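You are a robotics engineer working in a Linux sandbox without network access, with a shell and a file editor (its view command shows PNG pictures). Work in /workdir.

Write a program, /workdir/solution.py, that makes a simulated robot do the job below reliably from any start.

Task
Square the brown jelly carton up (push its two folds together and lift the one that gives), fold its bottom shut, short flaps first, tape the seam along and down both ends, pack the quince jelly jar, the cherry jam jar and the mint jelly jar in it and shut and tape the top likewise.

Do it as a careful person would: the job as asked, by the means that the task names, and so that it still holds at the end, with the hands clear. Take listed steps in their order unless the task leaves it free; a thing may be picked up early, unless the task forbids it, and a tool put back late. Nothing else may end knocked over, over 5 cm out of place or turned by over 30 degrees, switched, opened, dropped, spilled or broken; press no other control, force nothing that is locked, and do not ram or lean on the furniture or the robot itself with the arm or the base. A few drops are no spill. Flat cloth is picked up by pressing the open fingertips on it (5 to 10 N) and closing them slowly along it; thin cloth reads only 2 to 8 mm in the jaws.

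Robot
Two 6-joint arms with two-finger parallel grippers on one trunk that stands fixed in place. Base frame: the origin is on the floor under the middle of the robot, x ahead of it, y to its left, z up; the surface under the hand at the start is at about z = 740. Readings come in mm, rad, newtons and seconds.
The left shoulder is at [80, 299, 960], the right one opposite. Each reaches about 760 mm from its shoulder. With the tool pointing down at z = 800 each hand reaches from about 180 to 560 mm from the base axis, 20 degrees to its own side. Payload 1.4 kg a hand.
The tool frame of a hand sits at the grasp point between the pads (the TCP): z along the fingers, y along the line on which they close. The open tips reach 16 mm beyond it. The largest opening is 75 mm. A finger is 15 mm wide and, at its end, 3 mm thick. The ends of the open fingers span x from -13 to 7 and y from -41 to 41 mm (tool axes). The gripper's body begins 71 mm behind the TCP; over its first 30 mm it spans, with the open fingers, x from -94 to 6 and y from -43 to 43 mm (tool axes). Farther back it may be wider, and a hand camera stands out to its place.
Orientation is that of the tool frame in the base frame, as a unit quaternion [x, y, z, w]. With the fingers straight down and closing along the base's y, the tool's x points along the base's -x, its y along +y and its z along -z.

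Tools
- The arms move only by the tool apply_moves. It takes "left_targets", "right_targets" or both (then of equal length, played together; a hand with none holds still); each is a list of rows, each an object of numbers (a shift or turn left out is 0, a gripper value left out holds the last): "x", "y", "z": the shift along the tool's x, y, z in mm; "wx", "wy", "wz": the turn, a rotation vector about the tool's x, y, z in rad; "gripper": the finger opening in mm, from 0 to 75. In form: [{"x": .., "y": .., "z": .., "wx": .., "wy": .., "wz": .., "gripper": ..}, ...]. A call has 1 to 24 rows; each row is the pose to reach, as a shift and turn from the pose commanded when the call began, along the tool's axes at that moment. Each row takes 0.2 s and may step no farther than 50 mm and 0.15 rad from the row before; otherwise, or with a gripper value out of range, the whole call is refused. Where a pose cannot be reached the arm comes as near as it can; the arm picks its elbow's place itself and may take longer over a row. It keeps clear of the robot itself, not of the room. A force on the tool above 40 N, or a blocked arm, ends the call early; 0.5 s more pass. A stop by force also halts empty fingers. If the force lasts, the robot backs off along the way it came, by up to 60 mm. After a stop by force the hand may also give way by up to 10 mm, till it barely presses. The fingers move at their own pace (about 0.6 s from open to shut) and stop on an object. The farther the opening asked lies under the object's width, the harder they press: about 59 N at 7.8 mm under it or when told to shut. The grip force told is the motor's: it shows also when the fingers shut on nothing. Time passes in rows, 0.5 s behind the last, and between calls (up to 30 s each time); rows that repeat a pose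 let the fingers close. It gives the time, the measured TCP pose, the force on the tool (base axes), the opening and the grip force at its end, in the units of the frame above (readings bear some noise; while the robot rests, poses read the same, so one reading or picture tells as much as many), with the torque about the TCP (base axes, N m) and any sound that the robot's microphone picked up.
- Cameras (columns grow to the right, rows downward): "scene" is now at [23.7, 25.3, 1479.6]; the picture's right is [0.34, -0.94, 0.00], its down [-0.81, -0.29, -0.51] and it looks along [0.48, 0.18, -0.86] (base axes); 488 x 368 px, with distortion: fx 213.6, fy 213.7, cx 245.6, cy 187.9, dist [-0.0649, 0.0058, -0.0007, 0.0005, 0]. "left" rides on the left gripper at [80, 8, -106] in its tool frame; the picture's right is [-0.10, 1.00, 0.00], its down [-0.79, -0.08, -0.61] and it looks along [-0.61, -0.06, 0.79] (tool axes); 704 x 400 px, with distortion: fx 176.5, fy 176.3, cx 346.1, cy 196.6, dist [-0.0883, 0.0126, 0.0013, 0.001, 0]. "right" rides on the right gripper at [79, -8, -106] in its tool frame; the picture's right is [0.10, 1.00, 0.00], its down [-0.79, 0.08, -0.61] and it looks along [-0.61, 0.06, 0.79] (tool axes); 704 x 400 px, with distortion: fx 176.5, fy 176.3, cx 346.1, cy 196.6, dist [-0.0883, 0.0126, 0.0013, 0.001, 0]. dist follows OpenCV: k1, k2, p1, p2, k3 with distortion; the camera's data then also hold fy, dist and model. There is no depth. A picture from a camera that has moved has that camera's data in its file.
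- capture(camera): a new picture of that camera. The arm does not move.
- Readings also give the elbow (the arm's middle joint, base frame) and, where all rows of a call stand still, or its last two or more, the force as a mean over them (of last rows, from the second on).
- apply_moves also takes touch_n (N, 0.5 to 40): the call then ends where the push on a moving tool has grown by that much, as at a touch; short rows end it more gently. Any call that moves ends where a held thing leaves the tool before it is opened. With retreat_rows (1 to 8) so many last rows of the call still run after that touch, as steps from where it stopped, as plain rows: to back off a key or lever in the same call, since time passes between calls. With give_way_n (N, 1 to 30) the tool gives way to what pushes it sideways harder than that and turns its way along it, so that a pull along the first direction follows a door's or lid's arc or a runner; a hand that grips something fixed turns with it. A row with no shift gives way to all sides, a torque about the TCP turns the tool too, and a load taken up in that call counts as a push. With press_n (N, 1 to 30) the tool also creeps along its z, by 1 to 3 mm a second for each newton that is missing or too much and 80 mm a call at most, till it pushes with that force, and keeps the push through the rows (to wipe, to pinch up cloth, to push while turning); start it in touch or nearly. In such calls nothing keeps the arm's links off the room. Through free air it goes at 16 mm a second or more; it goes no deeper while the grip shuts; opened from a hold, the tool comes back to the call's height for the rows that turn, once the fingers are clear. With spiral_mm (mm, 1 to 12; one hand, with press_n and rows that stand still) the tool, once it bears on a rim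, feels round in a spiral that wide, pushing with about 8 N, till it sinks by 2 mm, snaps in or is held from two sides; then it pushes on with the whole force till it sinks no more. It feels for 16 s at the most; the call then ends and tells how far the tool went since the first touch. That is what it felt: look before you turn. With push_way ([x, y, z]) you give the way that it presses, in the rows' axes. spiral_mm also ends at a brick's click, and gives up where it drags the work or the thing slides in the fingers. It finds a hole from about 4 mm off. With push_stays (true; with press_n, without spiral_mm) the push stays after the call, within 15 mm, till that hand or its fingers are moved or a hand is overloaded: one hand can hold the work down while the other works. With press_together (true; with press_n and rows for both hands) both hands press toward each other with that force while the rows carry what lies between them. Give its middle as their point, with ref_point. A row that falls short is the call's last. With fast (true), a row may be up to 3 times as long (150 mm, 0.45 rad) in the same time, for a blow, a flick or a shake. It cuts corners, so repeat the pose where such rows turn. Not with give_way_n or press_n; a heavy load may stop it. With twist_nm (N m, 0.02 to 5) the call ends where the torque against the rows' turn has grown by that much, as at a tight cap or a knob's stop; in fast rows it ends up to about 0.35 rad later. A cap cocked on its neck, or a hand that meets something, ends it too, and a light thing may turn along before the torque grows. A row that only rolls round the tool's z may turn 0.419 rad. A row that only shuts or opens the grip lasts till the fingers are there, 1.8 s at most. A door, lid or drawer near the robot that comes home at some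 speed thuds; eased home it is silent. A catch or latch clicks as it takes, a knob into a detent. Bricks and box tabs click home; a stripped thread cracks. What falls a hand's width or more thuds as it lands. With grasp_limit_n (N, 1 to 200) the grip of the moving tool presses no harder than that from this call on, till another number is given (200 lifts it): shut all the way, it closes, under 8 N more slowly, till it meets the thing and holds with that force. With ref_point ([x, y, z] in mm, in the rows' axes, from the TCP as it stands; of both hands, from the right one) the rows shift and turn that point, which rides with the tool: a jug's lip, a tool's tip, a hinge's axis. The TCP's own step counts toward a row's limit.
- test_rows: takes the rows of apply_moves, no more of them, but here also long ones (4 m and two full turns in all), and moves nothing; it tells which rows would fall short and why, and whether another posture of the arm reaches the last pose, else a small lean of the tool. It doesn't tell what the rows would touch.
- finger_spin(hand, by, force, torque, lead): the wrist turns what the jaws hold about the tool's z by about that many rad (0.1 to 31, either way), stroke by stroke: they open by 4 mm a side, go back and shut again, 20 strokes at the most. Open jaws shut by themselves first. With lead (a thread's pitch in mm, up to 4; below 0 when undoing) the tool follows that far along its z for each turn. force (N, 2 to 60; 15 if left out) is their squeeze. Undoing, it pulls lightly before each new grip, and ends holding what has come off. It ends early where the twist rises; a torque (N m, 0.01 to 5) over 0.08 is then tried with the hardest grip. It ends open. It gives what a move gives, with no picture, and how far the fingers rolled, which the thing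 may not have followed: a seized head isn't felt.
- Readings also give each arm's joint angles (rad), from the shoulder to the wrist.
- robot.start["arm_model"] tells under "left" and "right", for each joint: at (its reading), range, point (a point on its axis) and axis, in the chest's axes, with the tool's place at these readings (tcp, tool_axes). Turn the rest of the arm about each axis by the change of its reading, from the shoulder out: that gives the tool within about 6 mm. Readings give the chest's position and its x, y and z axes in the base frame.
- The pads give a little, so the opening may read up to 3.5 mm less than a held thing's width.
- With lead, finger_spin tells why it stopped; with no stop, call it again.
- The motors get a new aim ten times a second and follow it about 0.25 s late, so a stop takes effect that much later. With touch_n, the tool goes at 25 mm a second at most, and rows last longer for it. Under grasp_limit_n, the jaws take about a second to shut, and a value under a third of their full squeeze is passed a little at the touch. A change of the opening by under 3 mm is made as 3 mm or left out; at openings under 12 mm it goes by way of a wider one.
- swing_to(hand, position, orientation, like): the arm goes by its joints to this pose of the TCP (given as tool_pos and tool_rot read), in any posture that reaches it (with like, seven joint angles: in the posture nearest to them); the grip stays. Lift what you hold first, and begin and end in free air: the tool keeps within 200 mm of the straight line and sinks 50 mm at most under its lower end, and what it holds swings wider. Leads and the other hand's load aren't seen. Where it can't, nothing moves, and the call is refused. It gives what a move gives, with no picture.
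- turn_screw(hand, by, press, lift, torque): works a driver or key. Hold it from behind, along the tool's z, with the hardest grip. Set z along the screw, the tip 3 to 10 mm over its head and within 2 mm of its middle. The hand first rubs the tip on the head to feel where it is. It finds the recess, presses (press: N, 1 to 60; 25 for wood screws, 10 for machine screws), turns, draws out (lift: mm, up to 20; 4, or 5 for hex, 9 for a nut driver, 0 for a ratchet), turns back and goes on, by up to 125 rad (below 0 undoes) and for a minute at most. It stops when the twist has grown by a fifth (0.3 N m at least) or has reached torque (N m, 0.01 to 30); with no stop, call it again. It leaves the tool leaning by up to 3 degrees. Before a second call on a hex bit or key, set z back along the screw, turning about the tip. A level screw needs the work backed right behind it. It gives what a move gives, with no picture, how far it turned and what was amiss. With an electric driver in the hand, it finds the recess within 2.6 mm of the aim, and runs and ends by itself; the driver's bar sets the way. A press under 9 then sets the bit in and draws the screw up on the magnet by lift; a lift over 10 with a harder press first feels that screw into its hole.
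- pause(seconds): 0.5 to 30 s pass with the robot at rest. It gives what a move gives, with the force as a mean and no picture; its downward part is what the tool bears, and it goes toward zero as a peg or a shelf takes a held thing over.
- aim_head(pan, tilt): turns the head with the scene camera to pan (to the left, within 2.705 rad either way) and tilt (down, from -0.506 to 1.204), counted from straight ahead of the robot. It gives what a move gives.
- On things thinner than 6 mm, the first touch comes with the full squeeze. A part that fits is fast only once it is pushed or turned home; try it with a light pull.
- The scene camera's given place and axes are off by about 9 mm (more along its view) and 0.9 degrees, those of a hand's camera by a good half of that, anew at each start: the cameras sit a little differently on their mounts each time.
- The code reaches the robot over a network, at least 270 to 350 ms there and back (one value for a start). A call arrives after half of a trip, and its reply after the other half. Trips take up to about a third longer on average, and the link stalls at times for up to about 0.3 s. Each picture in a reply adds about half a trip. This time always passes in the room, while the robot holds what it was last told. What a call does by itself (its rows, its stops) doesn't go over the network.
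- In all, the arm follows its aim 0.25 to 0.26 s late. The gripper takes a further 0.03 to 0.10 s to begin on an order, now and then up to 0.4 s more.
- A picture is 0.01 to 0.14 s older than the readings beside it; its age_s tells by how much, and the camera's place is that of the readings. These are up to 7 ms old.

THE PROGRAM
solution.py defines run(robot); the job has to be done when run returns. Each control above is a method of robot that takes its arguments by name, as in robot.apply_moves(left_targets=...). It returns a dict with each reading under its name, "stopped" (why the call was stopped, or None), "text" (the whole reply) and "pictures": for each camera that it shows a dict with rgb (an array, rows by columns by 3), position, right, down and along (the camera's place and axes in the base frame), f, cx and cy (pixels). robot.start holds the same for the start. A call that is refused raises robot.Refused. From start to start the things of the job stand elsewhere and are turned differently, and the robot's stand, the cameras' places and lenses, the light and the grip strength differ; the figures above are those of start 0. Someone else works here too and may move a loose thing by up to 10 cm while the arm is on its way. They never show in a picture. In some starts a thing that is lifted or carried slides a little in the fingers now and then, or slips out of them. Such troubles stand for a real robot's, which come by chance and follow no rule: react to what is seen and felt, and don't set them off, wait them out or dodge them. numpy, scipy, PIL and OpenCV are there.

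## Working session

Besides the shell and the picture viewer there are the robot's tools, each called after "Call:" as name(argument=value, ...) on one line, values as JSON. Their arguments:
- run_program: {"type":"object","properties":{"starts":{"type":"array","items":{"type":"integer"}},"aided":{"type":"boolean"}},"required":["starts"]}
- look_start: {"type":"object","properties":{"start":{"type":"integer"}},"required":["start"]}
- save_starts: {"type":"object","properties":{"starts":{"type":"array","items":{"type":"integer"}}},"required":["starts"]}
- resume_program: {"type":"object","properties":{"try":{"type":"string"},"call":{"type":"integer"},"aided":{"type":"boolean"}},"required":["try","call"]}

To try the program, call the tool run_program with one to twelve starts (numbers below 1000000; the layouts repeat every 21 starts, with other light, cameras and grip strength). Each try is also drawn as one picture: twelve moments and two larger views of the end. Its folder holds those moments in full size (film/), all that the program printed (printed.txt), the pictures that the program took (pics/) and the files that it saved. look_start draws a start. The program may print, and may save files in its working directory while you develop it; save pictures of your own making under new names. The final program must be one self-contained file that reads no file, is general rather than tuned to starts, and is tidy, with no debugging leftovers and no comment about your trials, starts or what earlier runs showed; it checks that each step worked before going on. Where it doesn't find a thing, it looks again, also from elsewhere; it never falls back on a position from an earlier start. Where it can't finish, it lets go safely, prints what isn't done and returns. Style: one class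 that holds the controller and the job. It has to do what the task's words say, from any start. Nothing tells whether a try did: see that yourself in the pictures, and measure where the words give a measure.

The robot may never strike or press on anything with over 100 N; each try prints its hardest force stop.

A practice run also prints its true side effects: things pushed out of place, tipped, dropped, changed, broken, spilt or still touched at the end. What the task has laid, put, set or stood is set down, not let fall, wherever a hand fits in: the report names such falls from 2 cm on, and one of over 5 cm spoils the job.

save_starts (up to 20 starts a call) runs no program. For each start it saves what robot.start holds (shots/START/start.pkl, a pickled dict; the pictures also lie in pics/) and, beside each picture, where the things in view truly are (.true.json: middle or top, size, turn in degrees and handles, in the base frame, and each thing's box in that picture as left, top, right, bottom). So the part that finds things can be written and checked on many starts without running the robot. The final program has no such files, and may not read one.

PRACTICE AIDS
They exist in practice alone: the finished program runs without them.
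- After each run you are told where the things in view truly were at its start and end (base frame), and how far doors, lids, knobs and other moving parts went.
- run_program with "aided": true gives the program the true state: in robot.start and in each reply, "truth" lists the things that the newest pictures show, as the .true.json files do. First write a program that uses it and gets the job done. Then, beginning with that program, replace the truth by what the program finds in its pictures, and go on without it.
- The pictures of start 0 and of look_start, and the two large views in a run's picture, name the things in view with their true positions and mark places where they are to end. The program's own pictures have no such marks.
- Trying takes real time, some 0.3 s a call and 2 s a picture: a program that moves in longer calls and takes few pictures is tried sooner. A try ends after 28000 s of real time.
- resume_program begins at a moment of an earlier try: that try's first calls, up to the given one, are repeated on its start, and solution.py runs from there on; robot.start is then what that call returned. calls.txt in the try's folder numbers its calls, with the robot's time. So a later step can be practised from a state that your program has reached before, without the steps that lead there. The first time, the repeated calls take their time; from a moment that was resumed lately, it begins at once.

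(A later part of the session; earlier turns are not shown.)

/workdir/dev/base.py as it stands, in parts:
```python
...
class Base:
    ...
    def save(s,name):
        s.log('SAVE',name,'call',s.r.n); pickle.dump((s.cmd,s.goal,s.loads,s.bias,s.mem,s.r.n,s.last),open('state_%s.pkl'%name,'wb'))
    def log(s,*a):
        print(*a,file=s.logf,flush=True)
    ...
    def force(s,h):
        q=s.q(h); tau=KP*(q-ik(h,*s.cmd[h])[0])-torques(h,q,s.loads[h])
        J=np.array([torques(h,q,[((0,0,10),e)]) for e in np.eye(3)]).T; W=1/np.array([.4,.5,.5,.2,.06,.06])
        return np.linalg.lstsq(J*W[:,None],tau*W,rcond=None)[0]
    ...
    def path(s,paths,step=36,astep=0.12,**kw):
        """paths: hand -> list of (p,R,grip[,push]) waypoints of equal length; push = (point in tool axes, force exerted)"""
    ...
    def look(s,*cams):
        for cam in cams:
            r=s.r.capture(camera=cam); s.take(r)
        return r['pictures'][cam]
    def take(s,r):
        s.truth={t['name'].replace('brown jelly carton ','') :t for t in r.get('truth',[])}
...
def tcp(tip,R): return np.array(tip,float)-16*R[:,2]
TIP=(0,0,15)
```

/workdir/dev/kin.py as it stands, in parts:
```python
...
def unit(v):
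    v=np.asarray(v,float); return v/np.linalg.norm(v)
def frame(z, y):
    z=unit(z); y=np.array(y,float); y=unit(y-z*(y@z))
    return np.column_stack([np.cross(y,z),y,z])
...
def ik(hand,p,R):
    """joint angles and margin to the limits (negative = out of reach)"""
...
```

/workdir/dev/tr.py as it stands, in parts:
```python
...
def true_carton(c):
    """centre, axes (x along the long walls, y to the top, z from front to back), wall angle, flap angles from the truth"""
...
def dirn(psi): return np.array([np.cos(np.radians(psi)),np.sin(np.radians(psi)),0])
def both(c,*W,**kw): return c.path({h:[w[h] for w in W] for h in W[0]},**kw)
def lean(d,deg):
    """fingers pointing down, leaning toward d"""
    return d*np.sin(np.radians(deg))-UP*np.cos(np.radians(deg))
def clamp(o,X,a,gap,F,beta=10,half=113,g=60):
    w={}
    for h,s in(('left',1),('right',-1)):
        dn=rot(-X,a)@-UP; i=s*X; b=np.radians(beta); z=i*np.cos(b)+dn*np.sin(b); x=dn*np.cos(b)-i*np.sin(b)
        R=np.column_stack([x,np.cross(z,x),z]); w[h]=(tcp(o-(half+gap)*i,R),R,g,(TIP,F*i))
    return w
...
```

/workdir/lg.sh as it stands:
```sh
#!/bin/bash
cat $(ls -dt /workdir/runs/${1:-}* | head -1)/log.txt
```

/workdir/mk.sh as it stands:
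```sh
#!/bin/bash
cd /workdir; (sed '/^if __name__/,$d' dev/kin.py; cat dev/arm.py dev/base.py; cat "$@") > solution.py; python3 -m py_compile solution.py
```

Call:
resume_program(try="022_start6", call=75, aided=true)

```text
start 6: the program ran to its end; ended at 169 s after 24 calls; force stops 0; side effects: none; picture: runs/024_start6/film.png
truly, at the start (base frame, mm): quince jelly jar middle [517.0, 249.0, 776.0], turned 7.0 degrees; brown jelly carton inside top [435.0, 36.0, 818.0], turned -104.0 degrees; cherry jam jar middle [635.0, -6.0, 776.0], turned -33.0 degrees; mint jelly jar middle [336.0, -267.0, 776.0], turned -78.0 degrees; brown jelly carton back bottom flap middle [356.0, -99.0, 751.0], turned to 0.0 degrees (shut 90.0, open 0.0); brown jelly carton left bottom flap middle [404.0, 80.0, 748.0], turned to 0.0 degrees (shut 90.0, open 0.0); brown jelly carton back wall middle [442.0, -121.0, 751.0], turned to 178.0 degrees (shut 90.0, open 0.0); brown jelly carton front bottom flap middle [392.0, 46.0, 742.0], turned to 0.0 degrees (shut 90.0, open 0.0); brown jelly carton left wall middle [487.0, 59.0, 748.0], turned to 2.0 degrees (shut 90.0, open 0.0); brown jelly carton back top flap middle [528.0, -142.0, 751.0], turned to 0.0 degrees (shut 90.0, open 0.0); brown jelly carton left top flap middle [569.0, 38.0, 748.0], turned to 0.0 degrees (shut 90.0, open 0.0); blue tape gun middle [539.0, -406.0, 769.0], turned 10.0 degrees
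truly, at the end (base frame, mm): brown jelly carton middle [312.0, -2.0, 866.0], turned -90.0 degrees; quince jelly jar middle [300.0, 559.0, 776.0], turned 7.0 degrees; brown jelly carton inside top [389.0, -2.0, 911.0], turned -90.0 degrees; cherry jam jar middle [397.0, 558.0, 776.0], turned 8.0 degrees; brown jelly carton left bottom flap middle [388.0, 73.0, 925.0], turned to 71.9 degrees (shut 90.0, open 0.0); brown jelly carton right bottom flap middle [389.0, -78.0, 925.0], turned to 72.3 degrees (shut 90.0, open 0.0); brown jelly carton back bottom flap middle [465.0, -3.0, 955.0], turned to 0.0 degrees (shut 90.0, open 0.0); brown jelly carton front bottom flap middle [312.0, -2.0, 955.0], turned to 0.1 degrees (shut 90.0, open 0.0); brown jelly carton left wall middle [388.0, 109.0, 866.0], turned to 89.2 degrees (shut 90.0, open 0.0); brown jelly carton right wall middle [389.0, -114.0, 866.0], turned to 89.2 degrees (shut 90.0, open 0.0); brown jelly carton back wall middle [465.0, -3.0, 866.0], turned to 90.8 degrees (shut 90.0, open 0.0); brown jelly carton left top flap middle [388.0, 109.0, 782.0], turned to -0.0 degrees (shut 90.0, open 0.0); brown jelly carton right top flap middle [389.0, -114.0, 782.0], turned to -0.0 degrees (shut 90.0, open 0.0); brown jelly carton back top flap middle [465.0, -3.0, 778.0], turned to 1.0 degrees (shut 90.0, open 0.0); brown jelly carton front top flap middle [312.0, -2.0, 778.0], turned to 0.4 degrees (shut 90.0, open 0.0); blue tape gun middle [539.0, -406.0, 769.0], turned 10.0 degrees
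truly, parts that move: brown jelly carton back bottom flap turns from 90 (shut) to 0 (open) degrees: 0 at the start, 0 to 0 on the way, 0 at the end; brown jelly carton left bottom flap turns from 90 (shut) to 0 (open) degrees: 0 at the start, 0 to 135.2 on the way, 71.9 at the end; brown jelly carton back wall turns from 90 (shut) to 0 (open) degrees: 178 at the start, 90.5 to 178 on the way, 90.8 at the end; brown jelly carton front bottom flap turns from 90 (shut) to 0 (open) degrees: 0 at the start, 0 to 0.1 on the way, 0.1 at the end; brown jelly carton left wall turns from 90 (shut) to 0 (open) degrees: 2 at the start, 2 to 89.6 on the way, 89.2 at the end; brown jelly carton back top flap turns from 90 (shut) to 0 (open) degrees: 0 at the start, 0 to 1 on the way, 1 at the end; brown jelly carton left top flap turns from 90 (shut) to 0 (open) degrees: 0 at the start, 0 to 0 on the way, -0 at the end; brown jelly carton right wall turns from 90 (shut) to 0 (open) degrees: 88.9 at the start, 82.1 to 89.6 on the way, 89.2 at the end
```

```bash
cd /workdir && ./lg.sh ; python3 v.py L 2 2 '*scene:100,70,400,290'
```

```text
  CARTON [411.  50. 818.] X [ 0.01 -1.   -0.  ] Y [1.   0.01 0.  ] open 88.9 bb=0 bt=0 fb=0 ft=0 lb=0 lt=-0 rb=-0 rt=-0
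  CARTON [402.  -8. 818.] X [ 0.02 -1.    0.  ] Y [1.   0.02 0.  ] open 82.3 bb=0 bt=0 fb=0 ft=1 lb=0 lt=-0 rb=-0 rt=-0
SAVE centred call 78
LIMIT right [ 403. -167.  820.] [-0.1   0.64  2.35 -0.04  0.08 -2.26] -0.22
  CARTON [401.  -9. 818.] X [ 0.03 -1.   -0.  ] Y [1.   0.03 0.  ] open 88.8 bb=0 bt=0 fb=0 ft=1 lb=0 lt=-0 rb=-0 rt=-0
  CARTON [387.  -2. 904.] X [-0. -1. -0.] Y [-0.01  0.   -1.  ] open 89.3 bb=0 bt=0 fb=0 ft=1 lb=0 lt=-0 rb=-0 rt=-0
  CARTON [388.  -2. 867.] X [ 0. -1. -0.] Y [-0.01 -0.   -1.  ] open 89.6 bb=0 bt=0 fb=0 ft=1 lb=0 lt=-0 rb=-0 rt=-0
LIMIT right [ 392. -159.  868.] [-0.06  0.91  1.55  1.55  0.18 -1.73] -0.03
  CARTON [388.  -2. 866.] X [ 0. -1. -0.] Y [-0.  0. -1.] open 89.5 bb=0 bt=0 fb=0 ft=1 lb=0 lt=-0 rb=-0 rt=-0
SAVE stood call 88
#90 l [388  82 966] err [ 5 11 -3] [2 0 2] F [-3  6  2] [0 5 2] g 19.6
#90 r [388 -86 966] err [  2 -11  -3] [-2  0 -1] F [ 0 -5  1] [ 0 -5  2] g 20.3
  CARTON [388.  -2. 866.] X [ 0. -1. -0.] Y [-0.  0. -1.] open 89.4 bb=0 bt=0 fb=0 ft=1 lb=38 lt=-0 rb=37 rt=-0
#91 l [388  61 927] err [5 9 3] [ 1 -1  1] F [0 3 4] [0 4 5] g 19.6
#91 r [388 -65 927] err [  2 -10   4] [-1  0 -1] F [ 1 -3  6] [-1 -5  6] g 20.3
  CARTON [388.  -2. 866.] X [ 0. -1. -0.] Y [-0.  0. -1.] open 89.4 bb=0 bt=0 fb=0 ft=1 lb=91 lt=-0 rb=89 rt=-0
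#92 l [388 109 980] err [ 2  1 -5] [0 0 0] F [ 4 -1  0] [ 1 -1 -1] g 19.6
#92 r [ 388 -113  980] err [ 0  0 -3] [0 1 0] F [-4  0 -2] [ 0  1 -1] g 20.3
  CARTON [388.  -2. 866.] X [ 0. -1. -0.] Y [-0.  0. -1.] open 89.4 bb=0 bt=0 fb=0 ft=1 lb=46 lt=-0 rb=44 rt=-0
#94 l [388  64 904] err [ 2 -2  3] [-2  0  0] F [ 1 -1  4] [ 0 -2  4] g 19.6
#94 r [388 -68 904] err [0 2 6] [1 0 0] F [-2 -1  2] [-1  1  4] g 20.3
  CARTON [389.  -2. 866.] X [ 0. -1. -0.] Y [-0. -0. -1.] open 89.4 bb=0 bt=1 fb=0 ft=0 lb=114 lt=-0 rb=112 rt=-0
#95 l [388  94 975] err [ 0 -2 -5] [0 1 0] F [-1  0 -1] [ 0 -1 -2] g 19.6
#95 r [388 -98 975] err [ 1 -1 -3] [0 0 0] F [5 1 1] [ 0  1 -1] g 20.3
  CARTON [389.  -2. 866.] X [ 0. -1. -0.] Y [-0. -0. -1.] open 89.3 bb=0 bt=1 fb=0 ft=0 lb=58 lt=-0 rb=57 rt=-0
#96 l [388  76 884] err [ 3 -4  5] [-2 -1  0] F [ 2 -2  1] [ 0 -3  3] g 19.6
#96 r [388 -80 884] err [3 3 5] [1 0 0] F [-4  0  2] [-1  3  3] g 20.3
  CARTON [388.  -2. 866.] X [ 0. -1. -0.] Y [-0. -0. -1.] open 89.3 bb=0 bt=1 fb=0 ft=0 lb=135 lt=-0 rb=136 rt=-0
#98 l [388  82 986] err [ 1  0 -3] [0 0 0] F [ 1 -1 -1] [ 0 -1 -1] g 19.6
#98 r [388 -86 986] err [ 0 -2 -2] [0 0 0] F [-3  0 -3] [0 0 0] g 20.3
  CARTON [388.  -2. 866.] X [ 0.01 -1.   -0.  ] Y [-0. -0. -1.] open 89.2 bb=0 bt=1 fb=0 ft=0 lb=72 lt=-0 rb=72 rt=-0
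SAVE shorts call 99
/workdir/runs/024_start6 4 (880, 1200, 3)
```

View /workdir/tmp/m.png

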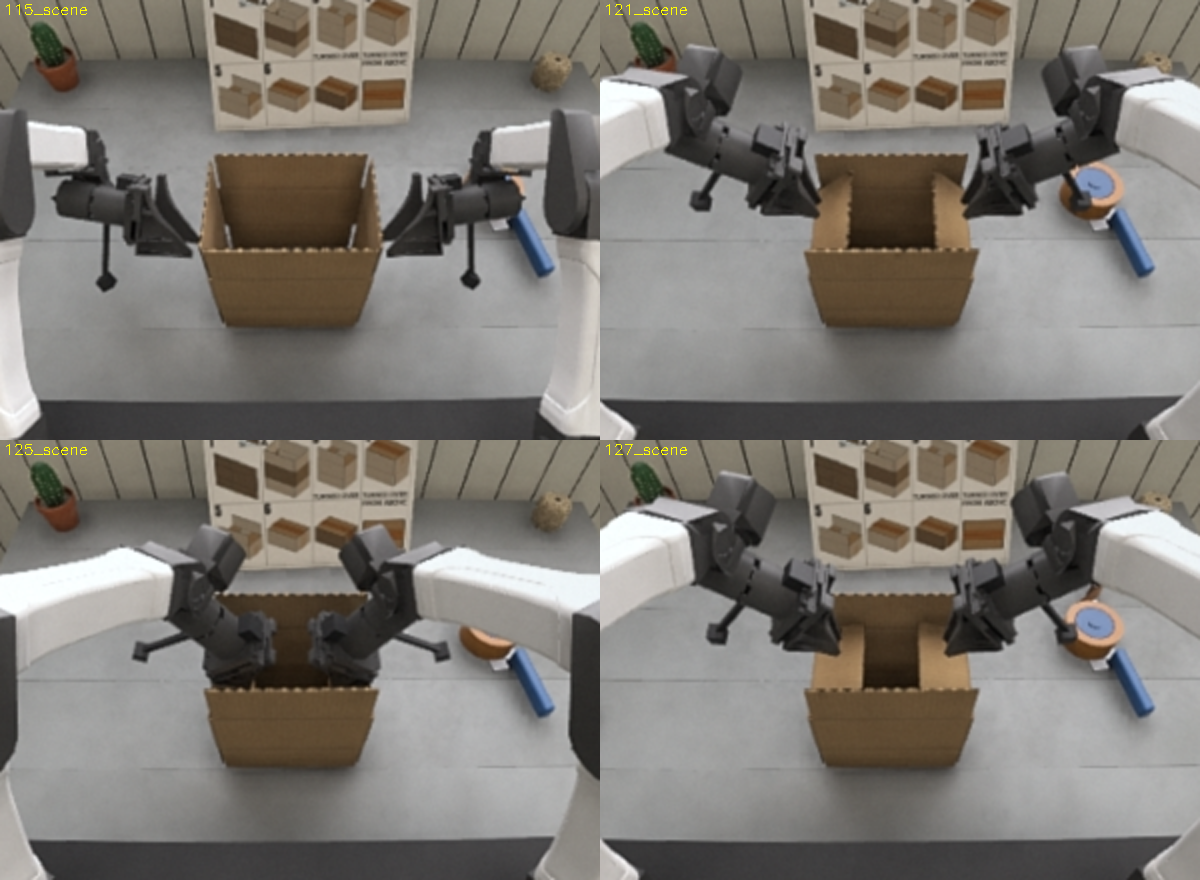

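```bash
cd /workdir && cat >> dev/tr.py <<'EOF'
def flap_wp(hinge,i,a,ln,r=58,out=0,F=0,g=60):
    t=np.radians(a); way=UP*np.cos(t)+i*np.sin(t); n=UP*np.sin(t)-i*np.cos(t); z=lean(i,ln); R=frame(z,np.cross(UP,i))
    return [(tcp(hinge+r*way+(3+out)*n,RR),RR,g,(TIP,-F*n)) for RR in(R,R*[-1,-1,1])]
EOF
cat > dev/s4.py <<'EOF'
exec(open('dev/kin.py').read().split('if __name__')[0]); exec(open('dev/arm.py').read()); exec(open('dev/base.py').read()); exec(open('dev/tr.py').read())
for psi,o in((90,(388,0)),(60,(390,0)),(45,(380,-20)),(45,(400,0)),(30,(390,0))):
    d=dirn(psi); n=np.cross(d,UP); o=np.array([*o,916.])
    for name,h,hinge,i in(('long','left',o-76*n,n),('long','right',o+76*n,-n),('short','left',o+110*d,-d),('short','right',o-110*d,d)):
        out=[]
        for k in(0,1):
            out.append([ln for ln in range(-20,71,10) if all(ik(h,*flap_wp(hinge,i,a,ln,out=20*(a==0))[k][:2])[1]>0.1 for a in(0,45,90))])
        print(psi,name,h,out)
EOF
python3 dev/s4.py
```

```text
90 long left [[10, 20, 30, 40, 50, 60, 70], []]
90 long right [[], []]
90 short left [[10, 20, 30, 40, 50, 60, 70], [40, 50]]
90 short right [[10, 20, 30, 40, 50, 60, 70], [40, 50]]
60 long left [[10, 20, 30, 40, 50, 60, 70], []]
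60 long right [[-20], []]
60 short left [[], []]
60 short right [[10, 20, 30, 40, 50, 60, 70], []]
45 long left [[10, 20, 30, 40, 50, 60, 70], []]
45 long right [[-20], []]
45 short left [[], []]
45 short right [[0, 10, 20, 30, 40, 50, 60, 70], []]
45 long left [[10, 20, 30, 40, 50, 60, 70], []]
45 long right [[], []]
45 short left [[], []]
45 short right [[10, 20, 30, 40, 50, 60, 70], []]
30 long left [[10, 20, 30, 40, 50, 60, 70], []]
30 long right [[], []]
30 short left [[], []]
30 short right [[10, 20, 30, 40, 50, 60, 70], []]
```

```bash
cd /workdir && cat >> dev/tr.py <<'EOF'
def psi_of(C): return np.degrees(np.arctan2(C[1,0],C[0,0]))%180
def spin(c,o,p0,p1,z,o2=None):
    sg=np.sign(p1-p0); o=np.array([o[0],o[1],z]); o2=o if o2 is None else np.array([o2[0],o2[1],z])
    def w(k,gap,up=0):
        d=dirn(p0+(p1-p0)*k); n=np.cross(UP,d); W={}
        for h,s in(('left',1),('right',-1)):
            t=o+(o2-o)*k+s*(85*d-sg*(78+gap)*n)+up*UP
            zz=lean(unit(np.array([0.35,-s,0])+0.5*s*sg*n),55); R=frame(zz,np.cross(zz,-UP)); W[h]=(tcp(t,R),R,0)
        return W
    both(c,w(0,25,60)); both(c,w(0,25)); both(c,w(0,0),*[w(k,0) for k in np.linspace(0,1,10)[1:]],w(1,25),step=15); return true_carton(c)
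def fold(c,o,i,half,h,A,r=58,out=0,g=60,F=3):
    both(c,*[{hh:flap_wp(o+h*UP-s*half*i,s*i,a,np.interp(a,[0,90,140],[60,45,30]),r,out,F*np.clip(a/45,0,1),g)[0] for hh,s in(('left',1),('right',-1))} for a in A]); return true_carton(c)
EOF
cat > dev/e16.py <<'EOF'
def run(robot):
    c=Base(robot,6); c.quiet=True; c.r.n=95; c.look('scene')
    o,C,t=true_carton(c)
    c.path({h:[(c.goal[h][0]+[0,s*100,30],c.goal[h][1],0)] for h,s in(('left',1),('right',-1))})
    o,C,t=spin(c,o,90,0,890); c.look('scene'); o,C,t=true_carton(c); c.save('spun')
    i=np.cross(dirn((psi_of(C)+90)%180-90),UP); c.quiet=False
    fold(c,o,i,76.5,50.5,[0],out=30)
    for A in([0,10],[20],[30,40],[55,70],[85]): fold(c,o,i,76.5,50.5,A)
    c.look('scene'); true_carton(c); c.save('longs')
    fold(c,o,i,76.5,50.5,[70,50,30],F=0); c.look('scene'); true_carton(c)
EOF
./mk.sh dev/tr.py dev/e16.py
```

```text
(no output)
```

Call:
resume_program(try="024_start6", call=95, aided=true)

```text
start 6: the program ran to its end; ended at 185 s after 15 calls; force stops 0; side effects: none; picture: runs/025_start6/film.png
truly, at the start (base frame, mm): quince jelly jar middle [517.0, 249.0, 776.0], turned 7.0 degrees; brown jelly carton inside top [435.0, 36.0, 818.0], turned -104.0 degrees; cherry jam jar middle [635.0, -6.0, 776.0], turned -33.0 degrees; mint jelly jar middle [336.0, -267.0, 776.0], turned -78.0 degrees; brown jelly carton back bottom flap middle [356.0, -99.0, 751.0], turned to 0.0 degrees (shut 90.0, open 0.0); brown jelly carton left bottom flap middle [404.0, 80.0, 748.0], turned to 0.0 degrees (shut 90.0, open 0.0); brown jelly carton back wall middle [442.0, -121.0, 751.0], turned to 178.0 degrees (shut 90.0, open 0.0); brown jelly carton front bottom flap middle [392.0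, 46.0, 742.0], turned to 0.0 degrees (shut 90.0, open 0.0); brown jelly carton left wall middle [487.0, 59.0, 748.0], turned to 2.0 degrees (shut 90.0, open 0.0); brown jelly carton back top flap middle [528.0, -142.0, 751.0], turned to 0.0 degrees (shut 90.0, open 0.0); brown jelly carton left top flap middle [569.0, 38.0, 748.0], turned to 0.0 degrees (shut 90.0, open 0.0); blue tape gun middle [539.0, -406.0, 769.0], turned 10.0 degrees
truly, at the end (base frame, mm): brown jelly carton middle [306.0, 27.0, 866.0], turned -80.0 degrees; quince jelly jar middle [300.0, 559.0, 776.0], turned 7.0 degrees; brown jelly carton inside top [382.0, 41.0, 911.0], turned -80.0 degrees; cherry jam jar middle [397.0, 558.0, 776.0], turned 8.0 degrees; mint jelly jar middle [273.0, -598.0, 776.0], turned -79.0 degrees; brown jelly carton right bottom flap middle [398.0, -41.0, 934.0], turned to 56.8 degrees (shut 90.0, open 0.0); brown jelly carton left bottom flap middle [367.0, 116.0, 934.0], turned to 57.1 degrees (shut 90.0, open 0.0); brown jelly carton front bottom flap middle [306.0, 27.0, 955.0], turned to -0.8 degrees (shut 90.0, open 0.0); brown jelly carton back bottom flap middle [460.0, 47.0, 955.0], turned to -1.3 degrees (shut 90.0, open 0.0); brown jelly carton right wall middle [402.0, -73.0, 866.0], turned to 87.0 degrees (shut 90.0, open 0.0); brown jelly carton back wall middle [459.0, 47.0, 866.0], turned to 93.0 degrees (shut 90.0, open 0.0); brown jelly carton left wall middle [363.0, 147.0, 866.0], turned to 87.0 degrees (shut 90.0, open 0.0); brown jelly carton right top flap middle [402.0, -73.0, 782.0], turned to -0.0 degrees (shut 90.0, open 0.0); brown jelly carton front top flap middle [306.0, 27.0, 778.0], turned to -0.1 degrees (shut 90.0, open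 0.0); brown jelly carton left top flap middle [363.0, 147.0, 782.0], turned to -0.0 degrees (shut 90.0, open 0.0); brown jelly carton back top flap middle [458.0, 47.0, 778.0], turned to 0.5 degrees (shut 90.0, open 0.0)
truly, parts that move: brown jelly carton back bottom flap turns from 90 (shut) to 0 (open) degrees: 0 at the start, -1.5 to 0 on the way, -1.3 at the end; brown jelly carton left bottom flap turns from 90 (shut) to 0 (open) degrees: 0 at the start, 0 to 113.5 on the way, 57.1 at the end; brown jelly carton back wall turns from 90 (shut) to 0 (open) degrees: 178 at the start, 86.3 to 178 on the way, 93 at the end; brown jelly carton front bottom flap turns from 90 (shut) to 0 (open) degrees: 0 at the start, -1.5 to 0.1 on the way, -0.8 at the end; brown jelly carton left wall turns from 90 (shut) to 0 (open) degrees: 2 at the start, 2 to 93.7 on the way, 87 at the end; brown jelly carton back top flap turns from 90 (shut) to 0 (open) degrees: 0 at the start, -0.2 to 2.1 on the way, 0.5 at the end; brown jelly carton left top flap turns from 90 (shut) to 0 (open) degrees: 0 at the start, 0 to 0 on the way, -0 at the end; brown jelly carton right wall turns from 90 (shut) to 0 (open) degrees: 88.9 at the start, 82.1 to 93.7 on the way, 87 at the end
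```

```bash
cd /workdir && ./lg.sh ; python3 v.py L 2 2 '*scene:100,70,400,290'
```

```text
  CARTON [389.  -2. 866.] X [ 0. -1. -0.] Y [-0. -0. -1.] open 89.3 bb=0 bt=1 fb=0 ft=0 lb=58 lt=-0 rb=57 rt=-0
  CARTON [390.  -2. 866.] X [-0.97 -0.23  0.  ] Y [-0.  0. -1.] open 93.1 bb=-1 bt=-0 fb=-2 ft=-1 lb=58 lt=-0 rb=56 rt=-0
  CARTON [390.  -2. 866.] X [-0.97 -0.23  0.  ] Y [-0.  0. -1.] open 93.1 bb=-1 bt=-0 fb=-2 ft=-1 lb=58 lt=-0 rb=56 rt=-0
SAVE spun call 101
#102 l [361 118 983] err [4 4 3] [ 0 -1  0] F [ 2 -1  0] [0 2 2] g 60.5
#102 r [ 419 -122  983] err [ 0 -6  2] [ 0  0 -1] F [-8  1 -3] [ 0 -3  2] g 59.8
  CARTON [381.  35. 866.] X [ 0.18 -0.98 -0.  ] Y [-0. -0. -1.] open 87.0 bb=-1 bt=0 fb=-1 ft=-0 lb=57 lt=-0 rb=56 rt=-0
#103 l [371  79 983] err [-1  3  4] [ 0 -1  0] F [-4  1 -2] [-2  3  3] g 60.5
#103 r [409 -82 983] err [0 1 2] [0 0 0] F [ 2  0 -1] [1 0 1] g 59.8
  CARTON [381.  35. 866.] X [ 0.18 -0.98 -0.  ] Y [-0. -0. -1.] open 87.0 bb=-1 bt=0 fb=-1 ft=-0 lb=57 lt=-0 rb=56 rt=-0
#104 l [373  69 981] err [-2  1  4] [-1 -1 -1] F [-2  0 -1] [-1  2  3] g 60.5
#104 r [407 -73 981] err [-1  4  2] [1 0 0] F [ 2 -1  0] [0 0 1] g 59.8
  CARTON [381.  35. 866.] X [ 0.18 -0.98 -0.  ] Y [-0. -0. -1.] open 87.0 bb=-1 bt=0 fb=-1 ft=-0 lb=57 lt=-0 rb=56 rt=-0
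#105 l [377  51 973] err [-4  1  1] [-1  0 -1] F [-1  1  0] [-1  2  3] g 60.5
#105 r [403 -55 973] err [-4  3 -1] [0 1 1] F [3 0 0] [ 0 -1  1] g 59.8
  CARTON [381.  35. 866.] X [ 0.18 -0.98 -0.  ] Y [-0. -0. -1.] open 87.0 bb=-1 bt=0 fb=-1 ft=-0 lb=57 lt=-0 rb=56 rt=-0
#106 l [382  32 950] err [-4  5 -6] [1 1 0] F [-2  2 -3] [-1  2  3] g 60.5
#106 r [398 -36 950] err [-3 -2  2] [0 1 0] F [2 0 2] [ 0 -2  4] g 59.8
  CARTON [381.  36. 866.] X [ 0.18 -0.98 -0.  ] Y [-0. -0. -1.] open 86.8 bb=-1 bt=0 fb=-1 ft=-0 lb=57 lt=-0 rb=66 rt=-0
#107 l [383  28 936] err [-5  7 -9] [1 2 1] F [0 0 2] [-1  2  2] g 60.5
#107 r [397 -31 936] err [-1 -2  3] [0 0 0] F [1 0 4] [ 0 -1  5] g 59.8
  CARTON [382.  36. 866.] X [ 0.17 -0.99 -0.  ] Y [-0. -0. -1.] open 87.3 bb=-1 bt=0 fb=-1 ft=-0 lb=57 lt=-0 rb=80 rt=-0
  CARTON [382.  36. 866.] X [ 0.17 -0.99 -0.  ] Y [-0. -0. -1.] open 87.3 bb=-1 bt=0 fb=-1 ft=-0 lb=57 lt=-0 rb=80 rt=-0
SAVE longs call 108
#109 l [375  60 978] err [1 0 4] [0 0 0] F [ 4 -1  1] [0 1 1] g 60.5
#109 r [405 -63 978] err [ 1  1 -1] [0 0 0] F [-3  0 -2] [0 0 0] g 59.8
  CARTON [382.  37. 866.] X [ 0.18 -0.98 -0.  ] Y [-0. -0. -1.] open 87.0 bb=-1 bt=0 fb=-1 ft=-0 lb=57 lt=-0 rb=57 rt=-0
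  CARTON [382.  37. 866.] X [ 0.18 -0.98 -0.  ] Y [-0. -0. -1.] open 87.0 bb=-1 bt=0 fb=-1 ft=-0 lb=57 lt=-0 rb=57 rt=-0
/workdir/runs/025_start6 4 (880, 1200, 3)
```

View /workdir/tmp/m.png

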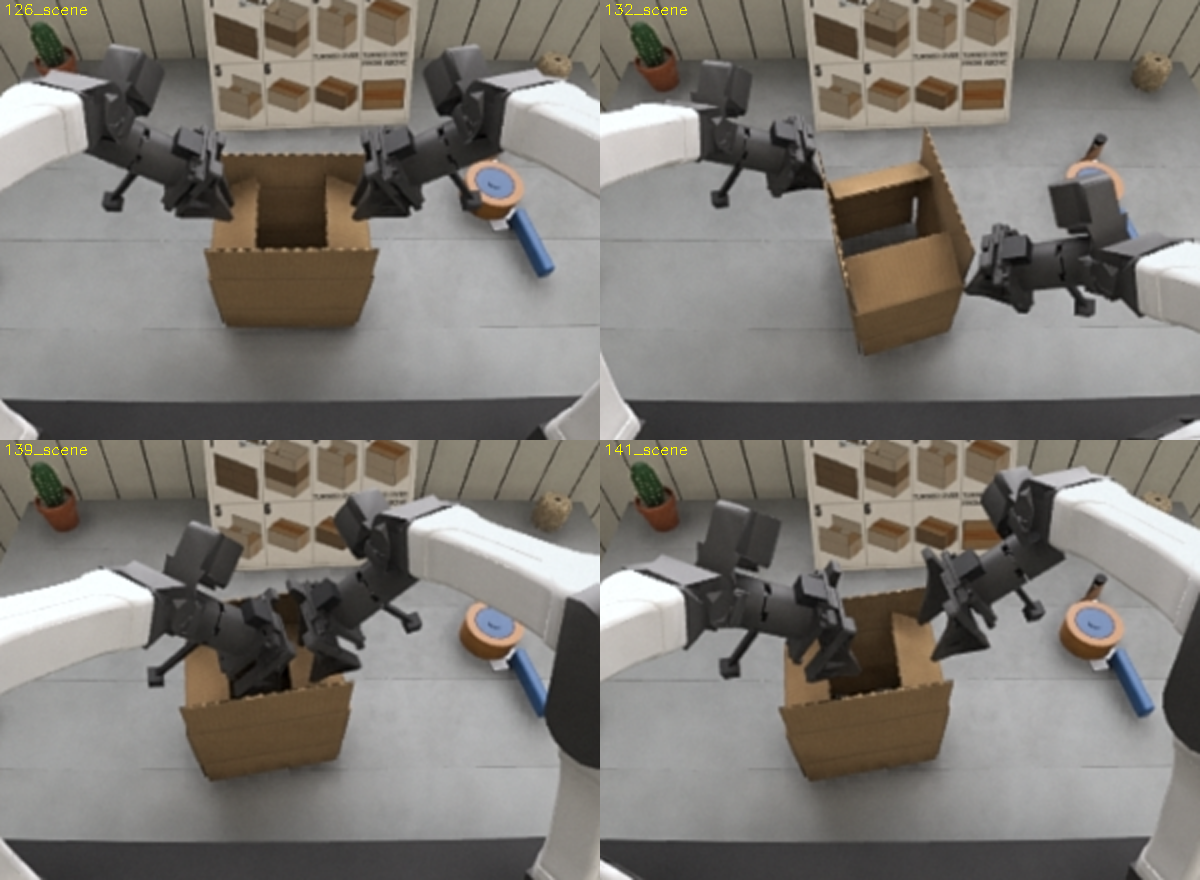

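```bash
cd /workdir && cat > dev/e16.py <<'EOF'
def run(robot):
    c=Base(robot,6,('025','spun')); c.quiet=True
    o,C,t=true_carton(c)
    c.path({h:[(c.goal[h][0]+[0,s*40,0],c.goal[h][1],0)] for h,s in(('left',1),('right',-1))})
    i=np.cross(dirn(0),UP); o=np.array([390,0,866.])
    both(c,clamp(o+25*UP,i,0,50,0,15,78,70)); both(c,clamp(o+25*UP,i,0,0,0,15,78,70),step=12); both(c,clamp(o+25*UP,i,0,0,3,15,78,70)); true_carton(c)
    both(c,clamp(o+25*UP,i,0,0,0,15,78,70),clamp(o+25*UP,i,0,25,0,15,78,70),step=12); o,C,t=true_carton(c); c.save('aligned')
    c.quiet=False
    fold(c,o,i,76.5,50.5,[0],out=25)
    for A in([0,10],[20],[30,40],[55,70],[85]): fold(c,o,i,76.5,50.5,A)
    c.look('scene'); true_carton(c); c.save('longs')
    fold(c,o,i,76.5,50.5,[70,50,30],F=0); c.look('scene'); true_carton(c)
EOF
./mk.sh dev/tr.py dev/e16.py
```

```text
(no output)
```

Call:
resume_program(try="025_start6", call=101, aided=true)

```text
start 6: the program ran to its end; ended at 192 s after 14 calls; force stops 0; side effects: jelly carton back bottom is still touched; jelly carton front bottom is still touched; picture: runs/026_start6/film.png
truly, at the start (base frame, mm): quince jelly jar middle [517.0, 249.0, 776.0], turned 7.0 degrees; brown jelly carton inside top [435.0, 36.0, 818.0], turned -104.0 degrees; cherry jam jar middle [635.0, -6.0, 776.0], turned -33.0 degrees; mint jelly jar middle [336.0, -267.0, 776.0], turned -78.0 degrees; brown jelly carton back bottom flap middle [356.0, -99.0, 751.0], turned to 0.0 degrees (shut 90.0, open 0.0); brown jelly carton left bottom flap middle [404.0, 80.0, 748.0], turned to 0.0 degrees (shut 90.0, open 0.0); brown jelly carton back wall middle [442.0, -121.0, 751.0], turned to 178.0 degrees (shut 90.0, open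 0.0); brown jelly carton front bottom flap middle [392.0, 46.0, 742.0], turned to 0.0 degrees (shut 90.0, open 0.0); brown jelly carton left wall middle [487.0, 59.0, 748.0], turned to 2.0 degrees (shut 90.0, open 0.0); brown jelly carton back top flap middle [528.0, -142.0, 751.0], turned to 0.0 degrees (shut 90.0, open 0.0); brown jelly carton left top flap middle [569.0, 38.0, 748.0], turned to 0.0 degrees (shut 90.0, open 0.0); blue tape gun middle [539.0, -406.0, 769.0], turned 10.0 degrees
truly, at the end (base frame, mm): brown jelly carton middle [392.0, 80.0, 866.0], turned 179.0 degrees; quince jelly jar middle [300.0, 559.0, 776.0], turned 7.0 degrees; brown jelly carton inside top [391.0, 3.0, 911.0], turned 179.0 degrees; cherry jam jar middle [397.0, 558.0, 776.0], turned 8.0 degrees; brown jelly carton back bottom flap middle [389.0, -71.0, 955.0], turned to 4.7 degrees (shut 90.0, open 0.0); brown jelly carton front bottom flap middle [392.0, 77.0, 955.0], turned to 4.8 degrees (shut 90.0, open 0.0); brown jelly carton back wall middle [389.0, -74.0, 866.0], turned to 90.1 degrees (shut 90.0, open 0.0); brown jelly carton left bottom flap middle [470.0, 1.0, 934.0], turned to 57.5 degrees (shut 90.0, open 0.0); brown jelly carton right bottom flap middle [311.0, 5.0, 934.0], turned to 56.4 degrees (shut 90.0, open 0.0); brown jelly carton left wall middle [502.0, 1.0, 866.0], turned to 89.9 degrees (shut 90.0, open 0.0); brown jelly carton right wall middle [279.0, 5.0, 866.0], turned to 89.9 degrees (shut 90.0, open 0.0); brown jelly carton back top flap middle [389.0, -73.0, 778.0], turned to 0.6 degrees (shut 90.0, open 0.0); brown jelly carton front top flap middle [392.0, 80.0, 778.0], turned to 0.1 degrees (shut 90.0, open 0.0); brown jelly carton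 left top flap middle [502.0, 1.0, 782.0], turned to -0.0 degrees (shut 90.0, open 0.0); brown jelly carton right top flap middle [279.0, 6.0, 782.0], turned to -0.0 degrees (shut 90.0, open 0.0); blue tape gun middle [539.0, -406.0, 769.0], turned 10.0 degrees
truly, parts that move: brown jelly carton back bottom flap turns from 90 (shut) to 0 (open) degrees: 0 at the start, -2.6 to 4.9 on the way, 4.7 at the end; brown jelly carton left bottom flap turns from 90 (shut) to 0 (open) degrees: 0 at the start, 0 to 57.8 on the way, 57.5 at the end; brown jelly carton back wall turns from 90 (shut) to 0 (open) degrees: 178 at the start, 85.7 to 178 on the way, 90.1 at the end; brown jelly carton front bottom flap turns from 90 (shut) to 0 (open) degrees: 0 at the start, -2.4 to 4.9 on the way, 4.8 at the end; brown jelly carton left wall turns from 90 (shut) to 0 (open) degrees: 2 at the start, 2 to 94.3 on the way, 89.9 at the end; brown jelly carton back top flap turns from 90 (shut) to 0 (open) degrees: 0 at the start, -0.2 to 2.1 on the way, 0.6 at the end; brown jelly carton left top flap turns from 90 (shut) to 0 (open) degrees: 0 at the start, 0 to 0 on the way, -0 at the end; brown jelly carton right bottom flap turns from 90 (shut) to 0 (open) degrees: 56.8 at the start, 56.3 to 56.8 on the way, 56.4 at the end
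```

```bash
cd /workdir && ./lg.sh ; python3 v.py L 2 2 '*scene:100,70,400,290'
```

```text
  CARTON [390.  -2. 866.] X [-0.97 -0.23  0.  ] Y [-0.  0. -1.] open 93.1 bb=-1 bt=-0 fb=-2 ft=-1 lb=58 lt=-0 rb=56 rt=-0
  CARTON [392.   4. 866.] X [-1.   -0.03  0.  ] Y [-0.  0. -1.] open 94.3 bb=-3 bt=-0 fb=-2 ft=-0 lb=57 lt=-0 rb=56 rt=-0
  CARTON [391.   3. 866.] X [-1.   -0.04  0.  ] Y [-0.  0. -1.] open 93.2 bb=-1 bt=-0 fb=-2 ft=-0 lb=57 lt=-0 rb=56 rt=-0
SAVE aligned call 106
#107 l [391 121 983] err [1 1 0] [0 0 0] F [ 0 -1 -3] [1 0 0] g 60.2
#107 r [ 391 -116  983] err [ 1 -1  1] [0 0 0] F [ 2 -1 -3] [ 0 -1  1] g 60.2
  CARTON [391.   3. 866.] X [-1.   -0.04  0.  ] Y [-0.  0. -1.] open 93.2 bb=-1 bt=-0 fb=-2 ft=-0 lb=57 lt=-0 rb=56 rt=-0
#108 l [391  86 983] err [2 9 0] [1 0 1] F [5 3 1] [0 4 2] g 60.2
#108 r [391 -80 983] err [ 3 -6  1] [-1  0 -1] F [ 4 -5  1] [ 0 -4  1] g 60.2
  CARTON [393.   4. 866.] X [-1.  0. -0.] Y [ 0.  0. -1.] open 89.9 bb=5 bt=-0 fb=5 ft=0 lb=57 lt=-0 rb=56 rt=-0
#109 l [391  75 981] err [ 3 19 -6] [3 0 3] F [-2  9 -1] [0 9 2] g 60.2
#109 r [391 -70 981] err [  3 -16  -4] [-3  0 -2] F [-4 -7 -2] [ 0 -8  1] g 60.2
  CARTON [393.   4. 866.] X [-1.  0.  0.] Y [ 0.  0. -1.] open 89.9 bb=5 bt=0 fb=5 ft=0 lb=57 lt=-0 rb=56 rt=-0
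#110 l [391  57 973] err [  5  39 -15] [8 0 5] F [ 0 13  0] [ 1 15  2] g 60.2
#110 r [391 -52 973] err [  3 -36 -19] [-8  1 -4] F [ -3 -12   0] [  0 -14   1] g 60.2
  CARTON [393.   4. 866.] X [-1.  0. -0.] Y [ 0.  0. -1.] open 89.9 bb=5 bt=0 fb=5 ft=0 lb=57 lt=-0 rb=56 rt=-0
#111 l [391  38 950] err [  4  58 -16] [10  1  5] F [ 3 22  6] [-1 17  8] g 60.2
#111 r [391 -32 950] err [  3 -56 -18] [-10   2  -5] F [ -4 -23   2] [ -2 -18   7] g 59.8
  CARTON [393.   3. 866.] X [-1.  0.  0.] Y [ 0.  0. -1.] open 89.9 bb=5 bt=0 fb=5 ft=-0 lb=58 lt=-0 rb=56 rt=-0
#112 l [391  33 936] err [ 4 64 -2] [8 1 5] F [-5 26  9] [-3 17 15] g 60.2
#112 r [391 -28 936] err [  2 -62  -4] [-9  2 -5] F [  1 -25  10] [ -4 -20  15] g 59.8
  CARTON [393.   3. 866.] X [-1.  0.  0.] Y [ 0.  0. -1.] open 89.9 bb=5 bt=0 fb=5 ft=-0 lb=58 lt=-0 rb=56 rt=-0
  CARTON [393.   3. 866.] X [-1.  0.  0.] Y [ 0.  0. -1.] open 89.9 bb=5 bt=0 fb=5 ft=-0 lb=58 lt=-0 rb=56 rt=-0
SAVE longs call 113
#114 l [391  66 978] err [ 6 30 -9] [6 0 4] F [1 9 1] [ 0 11  1] g 60.2
#114 r [391 -61 978] err [ -3 -27 -12] [-6  3 -3] F [-5 -9 -1] [ -2 -12   0] g 60.2
  CARTON [391.   3. 866.] X [-1.    0.02 -0.  ] Y [ 0.  0. -1.] open 89.9 bb=5 bt=1 fb=5 ft=0 lb=58 lt=-0 rb=56 rt=-0
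  CARTON [391.   3. 866.] X [-1.    0.02 -0.  ] Y [ 0.  0. -1.] open 89.9 bb=5 bt=1 fb=5 ft=0 lb=58 lt=-0 rb=56 rt=-0
/workdir/runs/026_start6 3 (880, 1200, 3)
```

View /workdir/tmp/m.png

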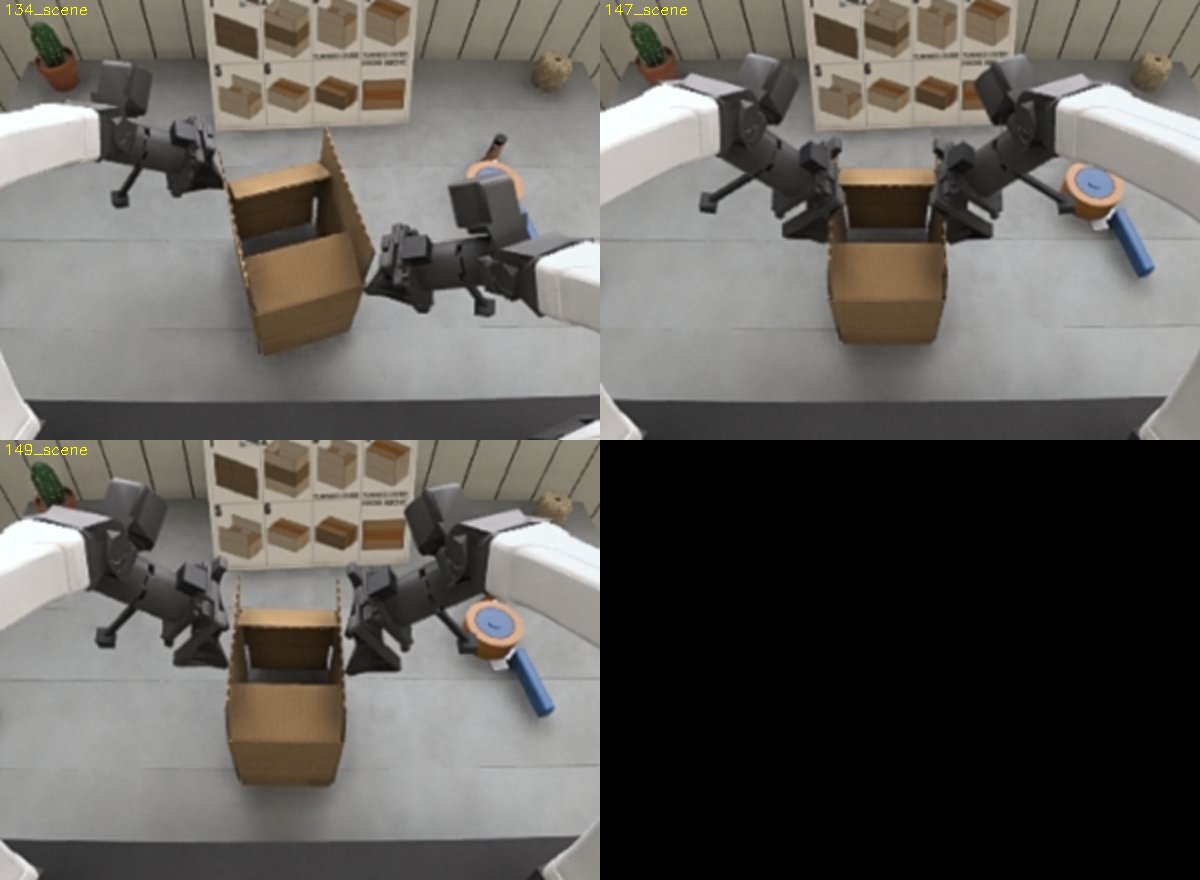

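```bash
cd /workdir && cat >> dev/tr.py <<'EOF'
def straddle(o,X,m,A,B,r=42,lam=55,FA=(0,0),FB=(0,0),back=0):
    """o: centre at the long hinges' height; m: inboard direction; A,B: (lateral, height) of the inner and outer tips; forces as (inboard, down)"""
    w={}
    for h,s in(('left',1),('right',-1)):
        i=s*X; z=lean(i,lam); base=o-76.5*m-111.5*i
        a=base+A[0]*m+A[1]*UP+r*i; b=base+B[0]*m+B[1]*UP+(r+(B[1]-A[1])/np.tan(np.radians(lam)))*i
        R=frame(z,a-b)
        if R[2,0]>0: R=R*[-1,-1,1]
        g=min(75,np.linalg.norm(a-b)); mid=a+unit(b-a)*g/2-7*R[:,0]-back*z; p=tcp(mid,R)
        w[h]=(p,R,g,(R.T@(a-p),FA[0]*m-FA[1]*UP),(R.T@(b-p),FB[0]*m-FB[1]*UP))
    return w
EOF
cat > dev/e17.py <<'EOF'
def run(robot):
    c=Base(robot,6,('024','stood')); c.quiet=True
    o,C,t=true_carton(c); X=C[:,0].copy(); X[2]=0
    fold(c,o,X,111.5,46.75,[0],out=30,g=20); fold(c,o,X,111.5,46.75,[0,30,60,90,100],g=20)
    c.last=c.r.pause(seconds=30); c.take(c.last); true_carton(c); c.log(c.force('left'))
    o,C,t=fold(c,o,X,111.5,46.75,[80,60,40,20],g=20,F=0); X=C[:,0].copy(); X[2]=0
    m=np.cross(UP,X); O=o+50.5*UP; c.quiet=False
    def go(*W,**kw): both(c,*W,**kw); true_carton(c)
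    both(c,straddle(O,X,m,(40,45),(-26,75),back=75)); go(straddle(O,X,m,(40,45),(-26,75),r=30)); c.look('scene','left'); c.save('over')
    go(straddle(O,X,m,(50,20),(-16,50),r=40,FA=(0,4)),straddle(O,X,m,(52,-3),(-14,27),FA=(0,7)),step=12); c.look('left')
    for al in(10,20,30,40):
        t=np.radians(al); k=min(1,al/20)
        go(straddle(O,X,m,(52,-3),(35*np.sin(t)-12*(1-al/40),35*np.cos(t)-6*(1-al/40)),FA=(-3*k,7),FB=(3*k,3*k*np.tan(t))),step=8,astep=0.06)
    c.look('scene','left'); c.save('half')
    for al in(50,60,75,90):
        t=np.radians(al); B=np.array([40*np.sin(t),40*np.cos(t)+2]); A=np.array([B[0]+np.interp(al,[50,90],[55,70]),np.interp(al,[50,75,90],[8,5,0])])
        go(straddle(O,X,m,A,B,FB=(1,6)),step=8,astep=0.06)
    c.look('scene','left'); c.save('long1')
EOF
./mk.sh dev/tr.py dev/e17.py
```

```text
(no output)
```

Call:
resume_program(try="024_start6", call=88, aided=true)

```text
start 6: the program ran to its end; ended at 211 s after 22 calls; force stops 0; side effects: jelly carton left bottom is still touched; jelly carton right bottom is still touched; picture: runs/027_start6/film.png
truly, at the start (base frame, mm): quince jelly jar middle [517.0, 249.0, 776.0], turned 7.0 degrees; brown jelly carton inside top [435.0, 36.0, 818.0], turned -104.0 degrees; cherry jam jar middle [635.0, -6.0, 776.0], turned -33.0 degrees; mint jelly jar middle [336.0, -267.0, 776.0], turned -78.0 degrees; brown jelly carton back bottom flap middle [356.0, -99.0, 751.0], turned to 0.0 degrees (shut 90.0, open 0.0); brown jelly carton left bottom flap middle [404.0, 80.0, 748.0], turned to 0.0 degrees (shut 90.0, open 0.0); brown jelly carton back wall middle [442.0, -121.0, 751.0], turned to 178.0 degrees (shut 90.0, open 0.0); brown jelly carton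 front bottom flap middle [392.0, 46.0, 742.0], turned to 0.0 degrees (shut 90.0, open 0.0); brown jelly carton left wall middle [487.0, 59.0, 748.0], turned to 2.0 degrees (shut 90.0, open 0.0); brown jelly carton back top flap middle [528.0, -142.0, 751.0], turned to 0.0 degrees (shut 90.0, open 0.0); brown jelly carton left top flap middle [569.0, 38.0, 748.0], turned to 0.0 degrees (shut 90.0, open 0.0); blue tape gun middle [539.0, -406.0, 769.0], turned 10.0 degrees
truly, at the end (base frame, mm): brown jelly carton middle [371.0, -4.0, 866.0], turned -85.0 degrees; quince jelly jar middle [300.0, 559.0, 776.0], turned 7.0 degrees; brown jelly carton inside top [447.0, 2.0, 911.0], turned -85.0 degrees; cherry jam jar middle [397.0, 558.0, 776.0], turned 8.0 degrees; brown jelly carton left bottom flap middle [441.0, 74.0, 908.0], turned to 98.3 degrees (shut 90.0, open 0.0); brown jelly carton right bottom flap middle [454.0, -73.0, 909.0], turned to 96.4 degrees (shut 90.0, open 0.0); brown jelly carton left wall middle [439.0, 112.0, 866.0], turned to 88.4 degrees (shut 90.0, open 0.0); brown jelly carton right wall middle [456.0, -111.0, 866.0], turned to 88.4 degrees (shut 90.0, open 0.0); brown jelly carton front bottom flap middle [377.0, -3.0, 955.0], turned to 9.5 degrees (shut 90.0, open 0.0); brown jelly carton back bottom flap middle [524.0, 5.0, 955.0], turned to 0.0 degrees (shut 90.0, open 0.0); brown jelly carton left top flap middle [439.0, 112.0, 782.0], turned to -0.0 degrees (shut 90.0, open 0.0); brown jelly carton back wall middle [524.0, 5.0, 866.0], turned to 91.6 degrees (shut 90.0, open 0.0); brown jelly carton right top flap middle [456.0, -111.0, 782.0], turned to -0.0 degrees (shut 90.0, open 0.0); brown jelly carton front top flap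 middle [370.0, -4.0, 778.0], turned to -1.2 degrees (shut 90.0, open 0.0); brown jelly carton back top flap middle [523.0, 4.0, 778.0], turned to 1.7 degrees (shut 90.0, open 0.0); blue tape gun middle [539.0, -406.0, 769.0], turned 10.0 degrees
truly, parts that move: brown jelly carton back bottom flap turns from 90 (shut) to 0 (open) degrees: 0 at the start, 0 to 0 on the way, 0 at the end; brown jelly carton left bottom flap turns from 90 (shut) to 0 (open) degrees: 0 at the start, 0 to 111.3 on the way, 98.3 at the end; brown jelly carton back wall turns from 90 (shut) to 0 (open) degrees: 178 at the start, 90.5 to 178 on the way, 91.6 at the end; brown jelly carton front bottom flap turns from 90 (shut) to 0 (open) degrees: 0 at the start, 0 to 24.5 on the way, 9.5 at the end; brown jelly carton left wall turns from 90 (shut) to 0 (open) degrees: 2 at the start, 2 to 89.6 on the way, 88.4 at the end; brown jelly carton back top flap turns from 90 (shut) to 0 (open) degrees: 0 at the start, 0 to 6.4 on the way, 1.7 at the end; brown jelly carton left top flap turns from 90 (shut) to 0 (open) degrees: 0 at the start, 0 to 0 on the way, -0 at the end; brown jelly carton right wall turns from 90 (shut) to 0 (open) degrees: 88.9 at the start, 82.1 to 89.6 on the way, 88.4 at the end
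```

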